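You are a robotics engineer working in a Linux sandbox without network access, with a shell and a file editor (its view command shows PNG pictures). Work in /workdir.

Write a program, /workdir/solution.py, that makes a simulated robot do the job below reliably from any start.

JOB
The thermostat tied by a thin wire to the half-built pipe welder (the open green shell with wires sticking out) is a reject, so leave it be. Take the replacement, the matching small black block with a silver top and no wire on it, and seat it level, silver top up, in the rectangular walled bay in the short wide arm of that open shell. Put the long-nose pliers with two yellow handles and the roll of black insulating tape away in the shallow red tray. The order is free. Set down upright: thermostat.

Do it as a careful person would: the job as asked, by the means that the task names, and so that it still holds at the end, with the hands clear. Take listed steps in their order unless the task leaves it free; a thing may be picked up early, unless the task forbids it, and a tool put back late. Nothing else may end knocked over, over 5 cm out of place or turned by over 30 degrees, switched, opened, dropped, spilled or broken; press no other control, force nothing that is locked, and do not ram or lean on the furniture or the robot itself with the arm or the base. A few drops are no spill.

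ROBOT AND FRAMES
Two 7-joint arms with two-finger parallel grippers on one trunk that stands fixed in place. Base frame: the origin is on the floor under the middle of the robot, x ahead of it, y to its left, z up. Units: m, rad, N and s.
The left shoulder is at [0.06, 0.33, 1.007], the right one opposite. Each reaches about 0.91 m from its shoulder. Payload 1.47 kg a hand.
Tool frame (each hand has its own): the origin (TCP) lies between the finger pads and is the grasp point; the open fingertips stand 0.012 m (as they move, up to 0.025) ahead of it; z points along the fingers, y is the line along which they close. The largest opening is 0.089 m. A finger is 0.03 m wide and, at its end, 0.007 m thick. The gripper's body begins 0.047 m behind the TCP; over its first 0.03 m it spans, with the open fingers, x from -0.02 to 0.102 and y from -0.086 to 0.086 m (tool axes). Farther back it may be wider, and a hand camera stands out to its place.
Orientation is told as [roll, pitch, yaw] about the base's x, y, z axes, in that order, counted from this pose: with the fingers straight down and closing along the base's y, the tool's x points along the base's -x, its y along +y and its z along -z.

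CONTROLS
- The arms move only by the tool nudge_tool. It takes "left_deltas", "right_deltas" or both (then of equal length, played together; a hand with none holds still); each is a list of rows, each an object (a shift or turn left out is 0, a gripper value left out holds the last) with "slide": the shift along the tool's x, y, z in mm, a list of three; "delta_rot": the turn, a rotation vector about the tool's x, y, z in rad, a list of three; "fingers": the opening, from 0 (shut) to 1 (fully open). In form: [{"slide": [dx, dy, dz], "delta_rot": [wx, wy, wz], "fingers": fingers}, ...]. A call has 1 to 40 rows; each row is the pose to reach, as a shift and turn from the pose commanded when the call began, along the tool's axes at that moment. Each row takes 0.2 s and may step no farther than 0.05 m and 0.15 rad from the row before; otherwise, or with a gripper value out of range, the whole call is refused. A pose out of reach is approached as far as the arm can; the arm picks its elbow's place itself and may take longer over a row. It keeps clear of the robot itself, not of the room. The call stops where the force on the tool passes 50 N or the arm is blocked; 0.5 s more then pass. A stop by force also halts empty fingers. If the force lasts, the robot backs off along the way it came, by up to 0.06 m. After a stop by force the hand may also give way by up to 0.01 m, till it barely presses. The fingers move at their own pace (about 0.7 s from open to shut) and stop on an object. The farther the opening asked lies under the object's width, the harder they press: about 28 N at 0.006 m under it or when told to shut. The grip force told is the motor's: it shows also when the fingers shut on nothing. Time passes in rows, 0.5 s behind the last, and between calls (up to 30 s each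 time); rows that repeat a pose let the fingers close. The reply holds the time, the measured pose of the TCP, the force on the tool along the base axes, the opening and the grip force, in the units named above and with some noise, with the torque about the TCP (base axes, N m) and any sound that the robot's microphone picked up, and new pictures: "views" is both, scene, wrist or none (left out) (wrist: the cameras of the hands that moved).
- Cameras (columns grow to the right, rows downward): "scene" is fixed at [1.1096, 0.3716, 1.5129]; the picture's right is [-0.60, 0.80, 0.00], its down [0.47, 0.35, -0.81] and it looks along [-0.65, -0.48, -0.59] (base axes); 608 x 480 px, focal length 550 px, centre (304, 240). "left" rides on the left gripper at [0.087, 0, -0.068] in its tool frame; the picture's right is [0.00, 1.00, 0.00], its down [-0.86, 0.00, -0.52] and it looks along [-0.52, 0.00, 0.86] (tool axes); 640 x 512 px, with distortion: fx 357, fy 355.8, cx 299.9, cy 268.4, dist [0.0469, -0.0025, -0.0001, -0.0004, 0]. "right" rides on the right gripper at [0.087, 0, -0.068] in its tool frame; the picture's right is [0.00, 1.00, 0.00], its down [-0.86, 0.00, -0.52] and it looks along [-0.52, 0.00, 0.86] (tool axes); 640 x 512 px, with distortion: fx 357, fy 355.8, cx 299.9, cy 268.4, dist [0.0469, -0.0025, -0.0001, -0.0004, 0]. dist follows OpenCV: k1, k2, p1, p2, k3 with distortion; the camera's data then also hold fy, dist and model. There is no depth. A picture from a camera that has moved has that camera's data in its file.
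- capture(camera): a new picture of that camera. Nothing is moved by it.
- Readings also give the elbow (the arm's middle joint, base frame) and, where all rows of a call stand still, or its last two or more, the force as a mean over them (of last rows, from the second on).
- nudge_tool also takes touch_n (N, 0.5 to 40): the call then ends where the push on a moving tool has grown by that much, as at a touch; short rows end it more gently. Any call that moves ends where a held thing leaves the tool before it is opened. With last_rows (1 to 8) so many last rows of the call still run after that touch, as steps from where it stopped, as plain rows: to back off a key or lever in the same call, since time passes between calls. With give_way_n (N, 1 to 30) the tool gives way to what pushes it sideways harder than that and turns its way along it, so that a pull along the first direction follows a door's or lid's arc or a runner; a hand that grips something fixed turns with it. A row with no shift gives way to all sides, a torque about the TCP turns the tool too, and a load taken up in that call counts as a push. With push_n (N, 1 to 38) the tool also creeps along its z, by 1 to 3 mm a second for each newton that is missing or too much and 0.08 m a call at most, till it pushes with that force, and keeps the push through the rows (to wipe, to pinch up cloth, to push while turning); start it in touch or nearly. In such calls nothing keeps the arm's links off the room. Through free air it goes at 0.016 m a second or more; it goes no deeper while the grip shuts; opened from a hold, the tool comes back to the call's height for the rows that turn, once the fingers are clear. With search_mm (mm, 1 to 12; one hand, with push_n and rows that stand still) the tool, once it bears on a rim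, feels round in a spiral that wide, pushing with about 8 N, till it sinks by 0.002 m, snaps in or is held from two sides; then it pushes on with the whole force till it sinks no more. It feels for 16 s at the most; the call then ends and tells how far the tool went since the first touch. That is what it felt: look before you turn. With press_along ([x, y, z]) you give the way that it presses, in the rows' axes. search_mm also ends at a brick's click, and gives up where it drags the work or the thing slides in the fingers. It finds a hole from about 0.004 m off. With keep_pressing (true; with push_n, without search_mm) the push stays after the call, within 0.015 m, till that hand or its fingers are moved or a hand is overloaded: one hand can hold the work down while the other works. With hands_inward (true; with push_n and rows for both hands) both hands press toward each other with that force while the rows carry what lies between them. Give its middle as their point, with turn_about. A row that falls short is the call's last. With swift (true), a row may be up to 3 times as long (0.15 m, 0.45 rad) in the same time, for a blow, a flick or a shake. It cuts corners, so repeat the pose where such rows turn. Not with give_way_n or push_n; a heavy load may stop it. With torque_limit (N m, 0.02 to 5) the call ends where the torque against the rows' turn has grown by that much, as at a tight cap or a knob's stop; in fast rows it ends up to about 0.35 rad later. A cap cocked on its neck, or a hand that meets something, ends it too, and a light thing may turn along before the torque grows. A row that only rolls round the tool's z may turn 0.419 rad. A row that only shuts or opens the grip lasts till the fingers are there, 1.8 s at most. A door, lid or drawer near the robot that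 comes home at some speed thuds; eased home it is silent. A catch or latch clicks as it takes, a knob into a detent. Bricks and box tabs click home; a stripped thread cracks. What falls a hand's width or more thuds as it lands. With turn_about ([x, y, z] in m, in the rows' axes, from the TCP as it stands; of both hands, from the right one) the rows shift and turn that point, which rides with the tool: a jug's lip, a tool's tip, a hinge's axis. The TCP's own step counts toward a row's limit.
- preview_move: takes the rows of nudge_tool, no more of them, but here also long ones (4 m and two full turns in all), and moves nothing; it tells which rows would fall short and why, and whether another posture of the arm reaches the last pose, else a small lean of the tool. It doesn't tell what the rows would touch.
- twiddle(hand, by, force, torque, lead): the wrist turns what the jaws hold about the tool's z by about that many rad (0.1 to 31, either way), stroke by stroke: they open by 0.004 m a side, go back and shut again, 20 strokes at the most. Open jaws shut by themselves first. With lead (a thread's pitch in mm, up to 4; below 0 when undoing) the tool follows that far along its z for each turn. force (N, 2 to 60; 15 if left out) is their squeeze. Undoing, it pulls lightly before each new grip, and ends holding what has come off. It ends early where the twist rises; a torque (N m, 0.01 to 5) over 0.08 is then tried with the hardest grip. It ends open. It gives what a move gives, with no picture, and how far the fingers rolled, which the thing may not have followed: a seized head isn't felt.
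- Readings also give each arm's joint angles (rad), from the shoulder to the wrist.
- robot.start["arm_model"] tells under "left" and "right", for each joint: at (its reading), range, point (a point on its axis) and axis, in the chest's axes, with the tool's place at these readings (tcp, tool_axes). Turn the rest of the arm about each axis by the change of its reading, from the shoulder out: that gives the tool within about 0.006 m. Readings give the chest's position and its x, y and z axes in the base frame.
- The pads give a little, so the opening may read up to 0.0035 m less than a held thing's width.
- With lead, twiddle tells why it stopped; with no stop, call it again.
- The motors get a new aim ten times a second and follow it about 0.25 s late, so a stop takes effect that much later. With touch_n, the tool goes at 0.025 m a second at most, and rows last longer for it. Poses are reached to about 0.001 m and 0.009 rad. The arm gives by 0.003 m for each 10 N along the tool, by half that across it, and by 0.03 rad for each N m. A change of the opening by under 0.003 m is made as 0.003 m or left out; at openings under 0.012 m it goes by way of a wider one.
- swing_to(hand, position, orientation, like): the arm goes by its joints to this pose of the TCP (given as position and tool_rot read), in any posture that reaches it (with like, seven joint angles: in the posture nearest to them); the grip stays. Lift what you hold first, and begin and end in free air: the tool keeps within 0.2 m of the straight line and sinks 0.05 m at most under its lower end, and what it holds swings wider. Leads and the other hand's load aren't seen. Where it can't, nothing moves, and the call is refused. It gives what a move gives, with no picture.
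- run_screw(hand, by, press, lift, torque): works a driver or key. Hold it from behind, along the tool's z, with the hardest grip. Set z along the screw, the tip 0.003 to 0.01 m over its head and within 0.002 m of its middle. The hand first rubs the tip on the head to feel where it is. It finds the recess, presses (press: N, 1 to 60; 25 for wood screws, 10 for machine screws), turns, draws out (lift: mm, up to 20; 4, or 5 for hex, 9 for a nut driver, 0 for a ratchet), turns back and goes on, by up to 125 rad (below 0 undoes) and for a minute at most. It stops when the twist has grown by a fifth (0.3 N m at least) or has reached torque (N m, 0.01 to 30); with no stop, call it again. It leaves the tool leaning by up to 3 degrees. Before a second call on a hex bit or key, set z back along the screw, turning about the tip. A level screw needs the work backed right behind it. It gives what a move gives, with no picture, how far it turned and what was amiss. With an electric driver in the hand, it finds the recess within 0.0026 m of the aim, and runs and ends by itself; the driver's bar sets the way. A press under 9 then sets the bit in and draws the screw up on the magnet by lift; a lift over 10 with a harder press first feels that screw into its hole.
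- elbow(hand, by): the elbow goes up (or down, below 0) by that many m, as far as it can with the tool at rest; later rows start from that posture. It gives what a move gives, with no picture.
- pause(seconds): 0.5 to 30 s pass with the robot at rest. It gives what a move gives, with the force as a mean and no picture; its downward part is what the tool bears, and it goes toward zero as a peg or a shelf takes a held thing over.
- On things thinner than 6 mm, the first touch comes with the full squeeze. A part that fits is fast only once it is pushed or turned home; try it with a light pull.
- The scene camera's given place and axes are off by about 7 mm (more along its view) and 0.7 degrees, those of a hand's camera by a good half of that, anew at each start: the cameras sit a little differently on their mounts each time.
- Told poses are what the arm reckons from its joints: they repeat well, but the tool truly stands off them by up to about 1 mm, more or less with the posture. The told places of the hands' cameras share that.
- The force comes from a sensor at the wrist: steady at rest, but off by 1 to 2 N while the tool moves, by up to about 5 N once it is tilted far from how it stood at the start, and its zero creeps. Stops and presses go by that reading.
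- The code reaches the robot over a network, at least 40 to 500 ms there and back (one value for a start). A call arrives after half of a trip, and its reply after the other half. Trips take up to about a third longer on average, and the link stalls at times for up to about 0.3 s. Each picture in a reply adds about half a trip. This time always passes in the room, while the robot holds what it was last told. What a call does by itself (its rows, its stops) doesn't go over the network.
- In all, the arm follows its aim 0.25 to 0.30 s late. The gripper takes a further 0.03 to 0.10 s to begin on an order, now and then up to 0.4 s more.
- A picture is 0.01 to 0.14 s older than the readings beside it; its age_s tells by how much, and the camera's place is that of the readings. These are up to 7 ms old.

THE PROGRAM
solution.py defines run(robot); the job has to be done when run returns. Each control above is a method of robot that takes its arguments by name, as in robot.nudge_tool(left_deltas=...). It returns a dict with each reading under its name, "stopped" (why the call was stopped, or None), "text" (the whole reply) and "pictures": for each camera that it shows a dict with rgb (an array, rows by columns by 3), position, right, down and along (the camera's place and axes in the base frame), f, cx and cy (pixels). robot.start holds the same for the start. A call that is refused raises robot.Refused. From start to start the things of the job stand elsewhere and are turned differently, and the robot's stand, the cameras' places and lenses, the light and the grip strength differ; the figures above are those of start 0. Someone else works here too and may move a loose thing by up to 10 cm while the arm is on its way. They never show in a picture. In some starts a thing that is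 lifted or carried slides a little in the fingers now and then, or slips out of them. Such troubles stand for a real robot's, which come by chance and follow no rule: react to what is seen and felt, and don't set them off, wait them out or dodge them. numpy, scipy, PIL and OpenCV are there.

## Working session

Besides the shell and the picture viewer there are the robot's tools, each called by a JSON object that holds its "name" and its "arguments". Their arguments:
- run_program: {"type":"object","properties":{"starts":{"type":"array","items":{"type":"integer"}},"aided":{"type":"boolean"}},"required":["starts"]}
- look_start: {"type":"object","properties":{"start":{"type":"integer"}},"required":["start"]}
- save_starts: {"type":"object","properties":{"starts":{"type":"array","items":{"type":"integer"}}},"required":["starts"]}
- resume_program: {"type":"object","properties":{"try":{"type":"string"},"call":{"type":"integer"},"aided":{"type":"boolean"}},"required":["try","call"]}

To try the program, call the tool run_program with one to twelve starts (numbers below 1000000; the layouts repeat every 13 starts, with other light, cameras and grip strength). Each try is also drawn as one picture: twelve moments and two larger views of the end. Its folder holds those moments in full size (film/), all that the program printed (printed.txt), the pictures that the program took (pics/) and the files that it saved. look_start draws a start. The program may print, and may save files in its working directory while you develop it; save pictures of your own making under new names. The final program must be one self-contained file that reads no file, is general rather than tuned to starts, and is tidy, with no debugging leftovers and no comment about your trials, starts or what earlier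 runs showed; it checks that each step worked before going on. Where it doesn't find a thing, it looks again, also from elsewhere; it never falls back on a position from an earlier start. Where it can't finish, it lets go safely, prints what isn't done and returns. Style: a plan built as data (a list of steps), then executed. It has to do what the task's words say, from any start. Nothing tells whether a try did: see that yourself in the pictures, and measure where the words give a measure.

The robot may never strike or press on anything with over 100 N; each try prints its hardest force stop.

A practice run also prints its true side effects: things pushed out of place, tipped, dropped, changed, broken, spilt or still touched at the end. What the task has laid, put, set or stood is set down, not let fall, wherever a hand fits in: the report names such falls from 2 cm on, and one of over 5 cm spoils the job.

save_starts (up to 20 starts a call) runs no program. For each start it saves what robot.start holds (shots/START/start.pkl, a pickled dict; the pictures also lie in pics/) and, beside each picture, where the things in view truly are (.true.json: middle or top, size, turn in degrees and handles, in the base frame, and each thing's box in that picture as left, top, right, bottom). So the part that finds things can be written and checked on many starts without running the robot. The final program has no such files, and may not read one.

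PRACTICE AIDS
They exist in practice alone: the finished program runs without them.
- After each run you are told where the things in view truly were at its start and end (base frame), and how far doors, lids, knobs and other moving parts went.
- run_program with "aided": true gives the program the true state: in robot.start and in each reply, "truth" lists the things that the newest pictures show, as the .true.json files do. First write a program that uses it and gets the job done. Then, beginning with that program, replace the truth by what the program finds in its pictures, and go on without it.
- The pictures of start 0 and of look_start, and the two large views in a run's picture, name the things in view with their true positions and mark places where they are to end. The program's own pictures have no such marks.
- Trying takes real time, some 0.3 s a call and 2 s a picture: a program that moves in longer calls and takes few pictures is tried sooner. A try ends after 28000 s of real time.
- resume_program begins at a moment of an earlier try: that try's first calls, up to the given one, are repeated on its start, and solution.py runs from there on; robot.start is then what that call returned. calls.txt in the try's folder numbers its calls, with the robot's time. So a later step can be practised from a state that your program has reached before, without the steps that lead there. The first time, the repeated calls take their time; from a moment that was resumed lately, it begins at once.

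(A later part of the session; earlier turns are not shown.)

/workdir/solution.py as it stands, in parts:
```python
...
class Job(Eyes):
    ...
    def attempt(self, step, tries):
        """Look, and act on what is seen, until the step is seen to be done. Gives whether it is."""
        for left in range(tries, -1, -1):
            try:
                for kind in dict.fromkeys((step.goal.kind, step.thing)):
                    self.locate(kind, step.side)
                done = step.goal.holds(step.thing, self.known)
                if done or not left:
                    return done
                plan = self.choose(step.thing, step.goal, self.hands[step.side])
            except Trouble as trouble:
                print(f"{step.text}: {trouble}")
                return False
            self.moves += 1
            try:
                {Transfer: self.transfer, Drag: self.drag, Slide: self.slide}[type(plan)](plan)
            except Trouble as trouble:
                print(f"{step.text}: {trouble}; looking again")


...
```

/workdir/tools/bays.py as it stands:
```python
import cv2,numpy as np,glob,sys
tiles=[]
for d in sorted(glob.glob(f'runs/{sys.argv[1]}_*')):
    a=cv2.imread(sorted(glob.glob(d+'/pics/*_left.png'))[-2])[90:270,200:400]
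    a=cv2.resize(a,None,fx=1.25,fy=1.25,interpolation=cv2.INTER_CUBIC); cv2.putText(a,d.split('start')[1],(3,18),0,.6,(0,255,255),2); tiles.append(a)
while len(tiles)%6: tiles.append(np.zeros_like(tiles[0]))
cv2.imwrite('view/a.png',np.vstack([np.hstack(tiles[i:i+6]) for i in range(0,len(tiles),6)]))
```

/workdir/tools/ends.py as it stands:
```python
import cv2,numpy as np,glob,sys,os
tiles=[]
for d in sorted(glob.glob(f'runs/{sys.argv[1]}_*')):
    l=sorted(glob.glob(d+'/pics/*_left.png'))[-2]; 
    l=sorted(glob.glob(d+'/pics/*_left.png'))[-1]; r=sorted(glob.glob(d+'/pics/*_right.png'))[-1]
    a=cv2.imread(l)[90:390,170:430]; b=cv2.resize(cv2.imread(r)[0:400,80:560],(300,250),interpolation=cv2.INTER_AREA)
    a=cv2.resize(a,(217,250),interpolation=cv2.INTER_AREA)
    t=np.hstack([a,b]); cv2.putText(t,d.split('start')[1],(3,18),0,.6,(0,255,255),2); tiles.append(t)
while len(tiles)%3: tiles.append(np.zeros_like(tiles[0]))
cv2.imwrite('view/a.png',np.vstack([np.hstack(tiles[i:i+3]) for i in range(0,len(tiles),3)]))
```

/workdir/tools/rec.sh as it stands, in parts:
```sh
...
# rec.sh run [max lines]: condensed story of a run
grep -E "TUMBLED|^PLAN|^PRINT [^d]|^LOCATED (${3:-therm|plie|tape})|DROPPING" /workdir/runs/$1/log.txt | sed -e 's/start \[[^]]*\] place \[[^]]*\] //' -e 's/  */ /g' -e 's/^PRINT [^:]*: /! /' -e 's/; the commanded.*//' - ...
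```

```bash
cd /workdir && python tools/ends.py 066 && cp view/a.png view/ends.png && python tools/bays.py 066 && cp view/a.png view/bays.png && cmp solution.py tools/final_v11.py && cmp solution.py runs/066_start623/solution.py && echo same && for d in runs/06[56]_*; do echo -n "${d#runs/}: "; grep -v '^done' $d/printed.txt | sed 's/; the commanded.*//; s/; looking again//; s/the \(left\|right\) arm stopped in row [0-9]* ([a-z ]*): //' | tr '\n' '|'; echo; done; grep -n '#' solution.py | grep -v '# ----' | sed 's/.*#/#/' | cut -c1-110
```

```text
same
065_start598: seat the spare thermostat in the shell's bay: the fingers did not close on the thermostat|
065_start599: 
065_start600: 
065_start601: seat the spare thermostat in the shell's bay: the fingers did not close on the thermostat|put the long-nose pliers in the red tray: the held thing left the tool|
065_start602: 
065_start603: seat the spare thermostat in the shell's bay: the thermostat is no longer where it was|
065_start604: 
065_start605: 
065_start606: seat the spare thermostat in the shell's bay: the fingers did not close on the thermostat|put the insulating tape in the red tray: the tray is no longer where it was|
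065_start607: 
065_start608: seat the spare thermostat in the shell's bay: the held thing left the tool|seat the spare thermostat in the shell's bay: the held thing left the tool|
065_start609: seat the spare thermostat in the shell's bay: the held thing left the tool|
066_start610: seat the spare thermostat in the shell's bay: the fingers did not close on the thermostat|
066_start611: 
066_start612: put the long-nose pliers in the red tray: the held thing left the tool|
066_start613: seat the spare thermostat in the shell's bay: the fingers did not close on the thermostat|put the long-nose pliers in the red tray: the tray is no longer where it was|
066_start614: put the long-nose pliers in the red tray: the held thing left the tool|put the long-nose pliers in the red tray: the held thing left the tool|
066_start615: put the long-nose pliers in the red tray: the held thing left the tool|
066_start617: put the insulating tape in the red tray: the tape is no longer where it was|
066_start618: 
066_start619: seat the spare thermostat in the shell's bay: the fingers did not close on the thermostat|put the insulating tape in the red tray: the tray is no longer where it was|
066_start620: put the long-nose pliers in the red tray: the held thing left the tool|
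066_start621: 
066_start623: seat the spare thermostat in the shell's bay: the thermostat is no longer where it was|
# height of the bench top
# what the picture does across a line, going outward
# the shell's wrapped heating plate, black and silver like a thermostat
# turn after which it looks the same; 0 for a round thing
# (colour, polyline) that make up its top view
# height of that top view
# and its grain
# how far a match of the top view may be off: mm, rad
# eye -> edges for the fine fit
# in which channel those edges show
# how strongly at least
# and over what width
# how far it may stand off the bench: m, rad
# (polygon, height)
# its edges as they show between the fingers
# how well the colours match, 0 to 1
# share of the outline that lies on edges
# tape and pliers look the same either way up
# an empty hand travels with its TCP this high or higher
# share of a picture that changes when things move; looks to wait for
# a ray of the hand camera well clear of the fingers
# readings scatter around the pose commanded
# a grasp or place must be in reach this much higher, too
# between a carried thing and what it passes over
# how much wider than a thing the fingers open to leave it
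# the opening with which they press on top of a thing
# the tool's pose in the thing's frame
# the point of the thing between the pads
# of the thing there
# the opening while it is held
# the opening to come down with
# whether the fingertips have to feel for the bench first
# how the thing is let go, relative to the way it will come to lie
# how much wider or narrower the thing may be, depending on where the pads meet it
# by the stem
# a raised edge of the pads would ride up the handles' bulge
# by a wall
# point (mm), the axes that the pads must lie along, least and greatest width, depths, cost
# fingertips on a thing's top
# the hand's camera comes down first when it leans backward
# a thing tilted by more than this is first laid on the bench
# under or against the rest
# the thing's pose before
# and after
# the last picture before the hand took hold
# the thing's pose in the tool frame, once it is in the fingers
# with the fingertips on top of the thing
# with a wall of the tray between the fingers
# the tray's move on the bench
# the thing that receives
# a touch no farther up than this counts as having arrived
# how far below the place the hand goes on feeling for it
# how far the place may be moved to suit the grip
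# aim along the thing, distance
# hand, aim, distance, lean
# qualities of a sighting
# how well the colours of a tumbled thing match at least
# between two pictures that show a thing in depth
# how near to the bay and how far from it the reject can lie
# how brightly its wire shows at least
# nearer by, the bench ends
# N
# how far a thing just seen may seem to have moved: mm, rad
# a thing that slid this far in the lift is taken anew, so often at most
# square mm of newly seen cord that show it has come up with the tape
# the further lift at which such a cord falls back
# after two misses a pinch is tried, after three a drag
# in the plane of the pads
# the fingers keep a tray that rocks on a cord from sliding off
# for each step, in each round through the plan; the last round only looks
```

View /workdir/view/ends.png

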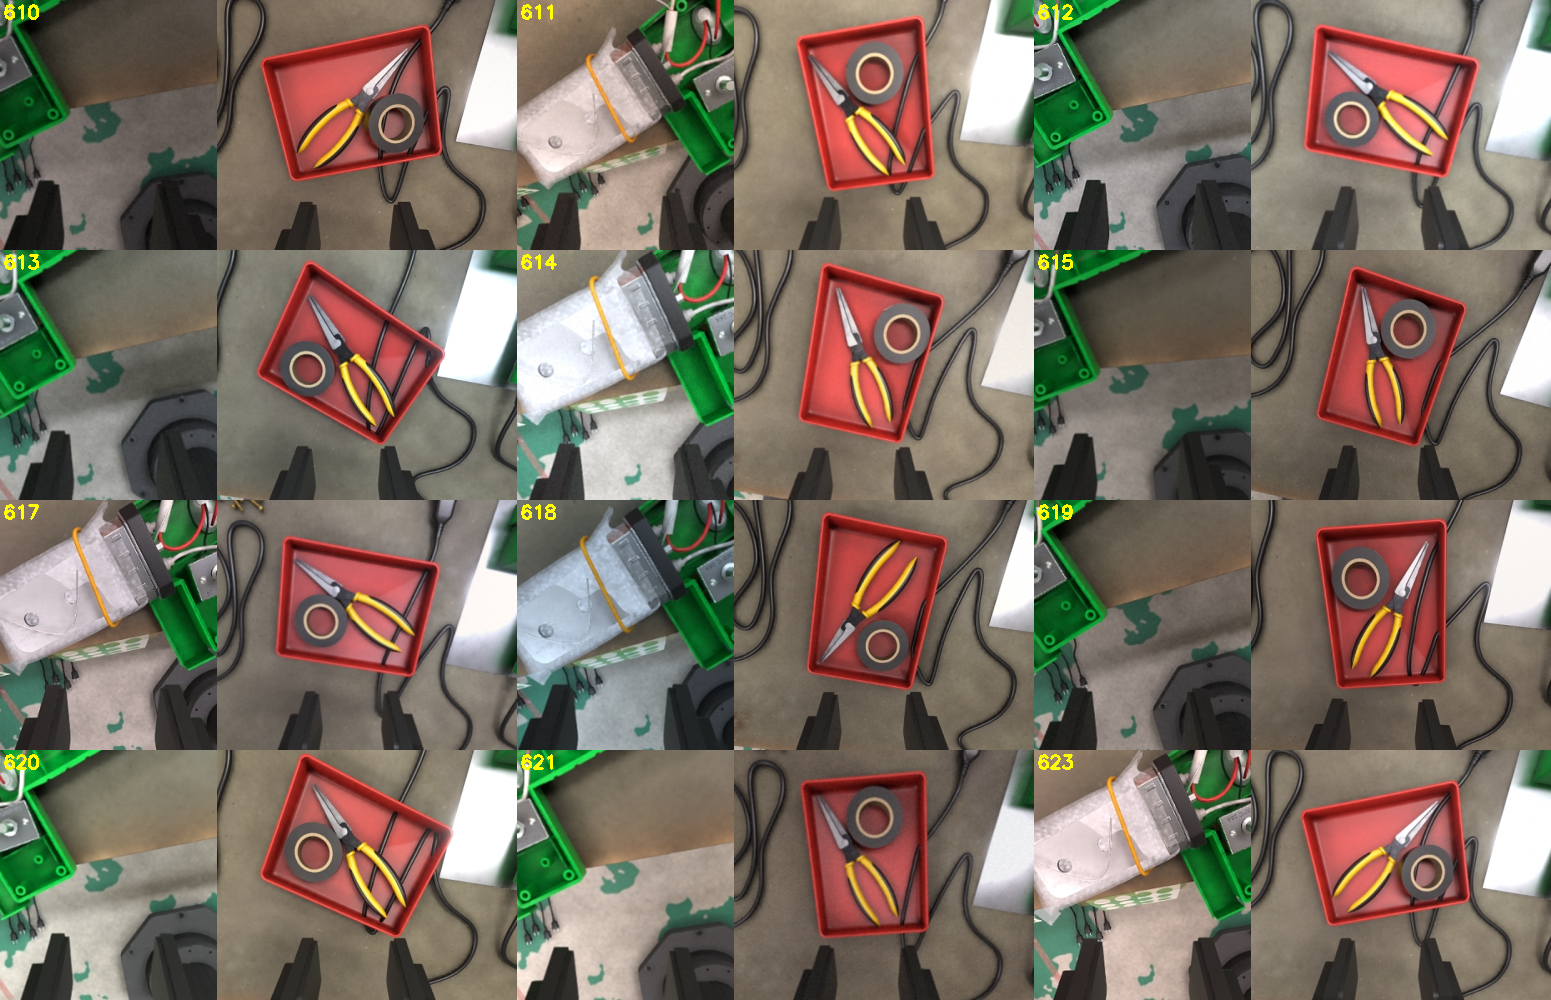

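View /workdir/view/bays.png

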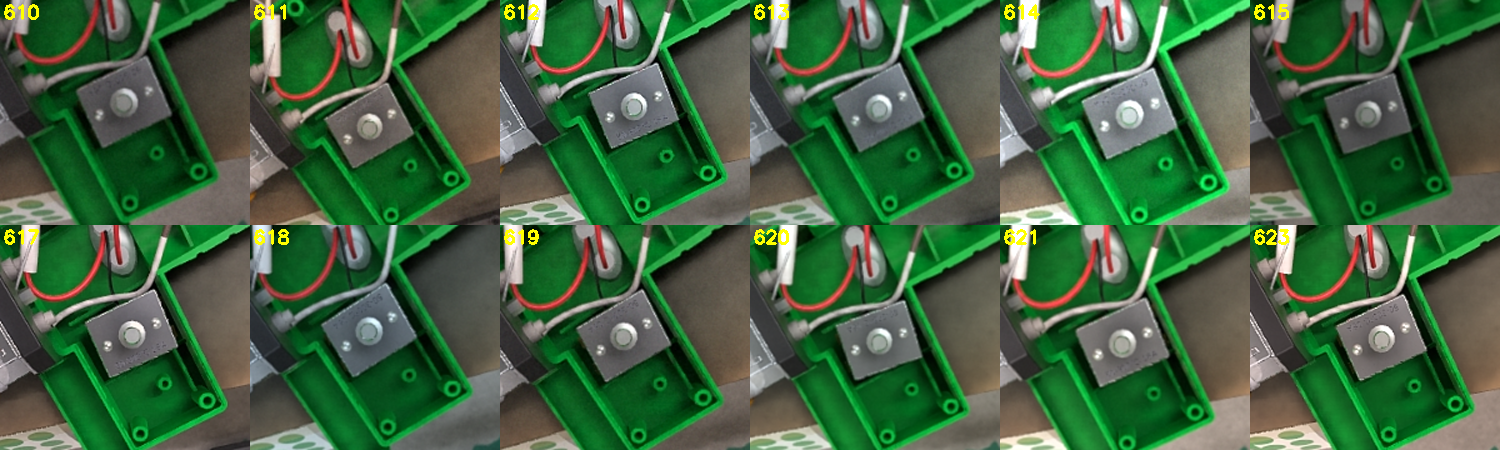

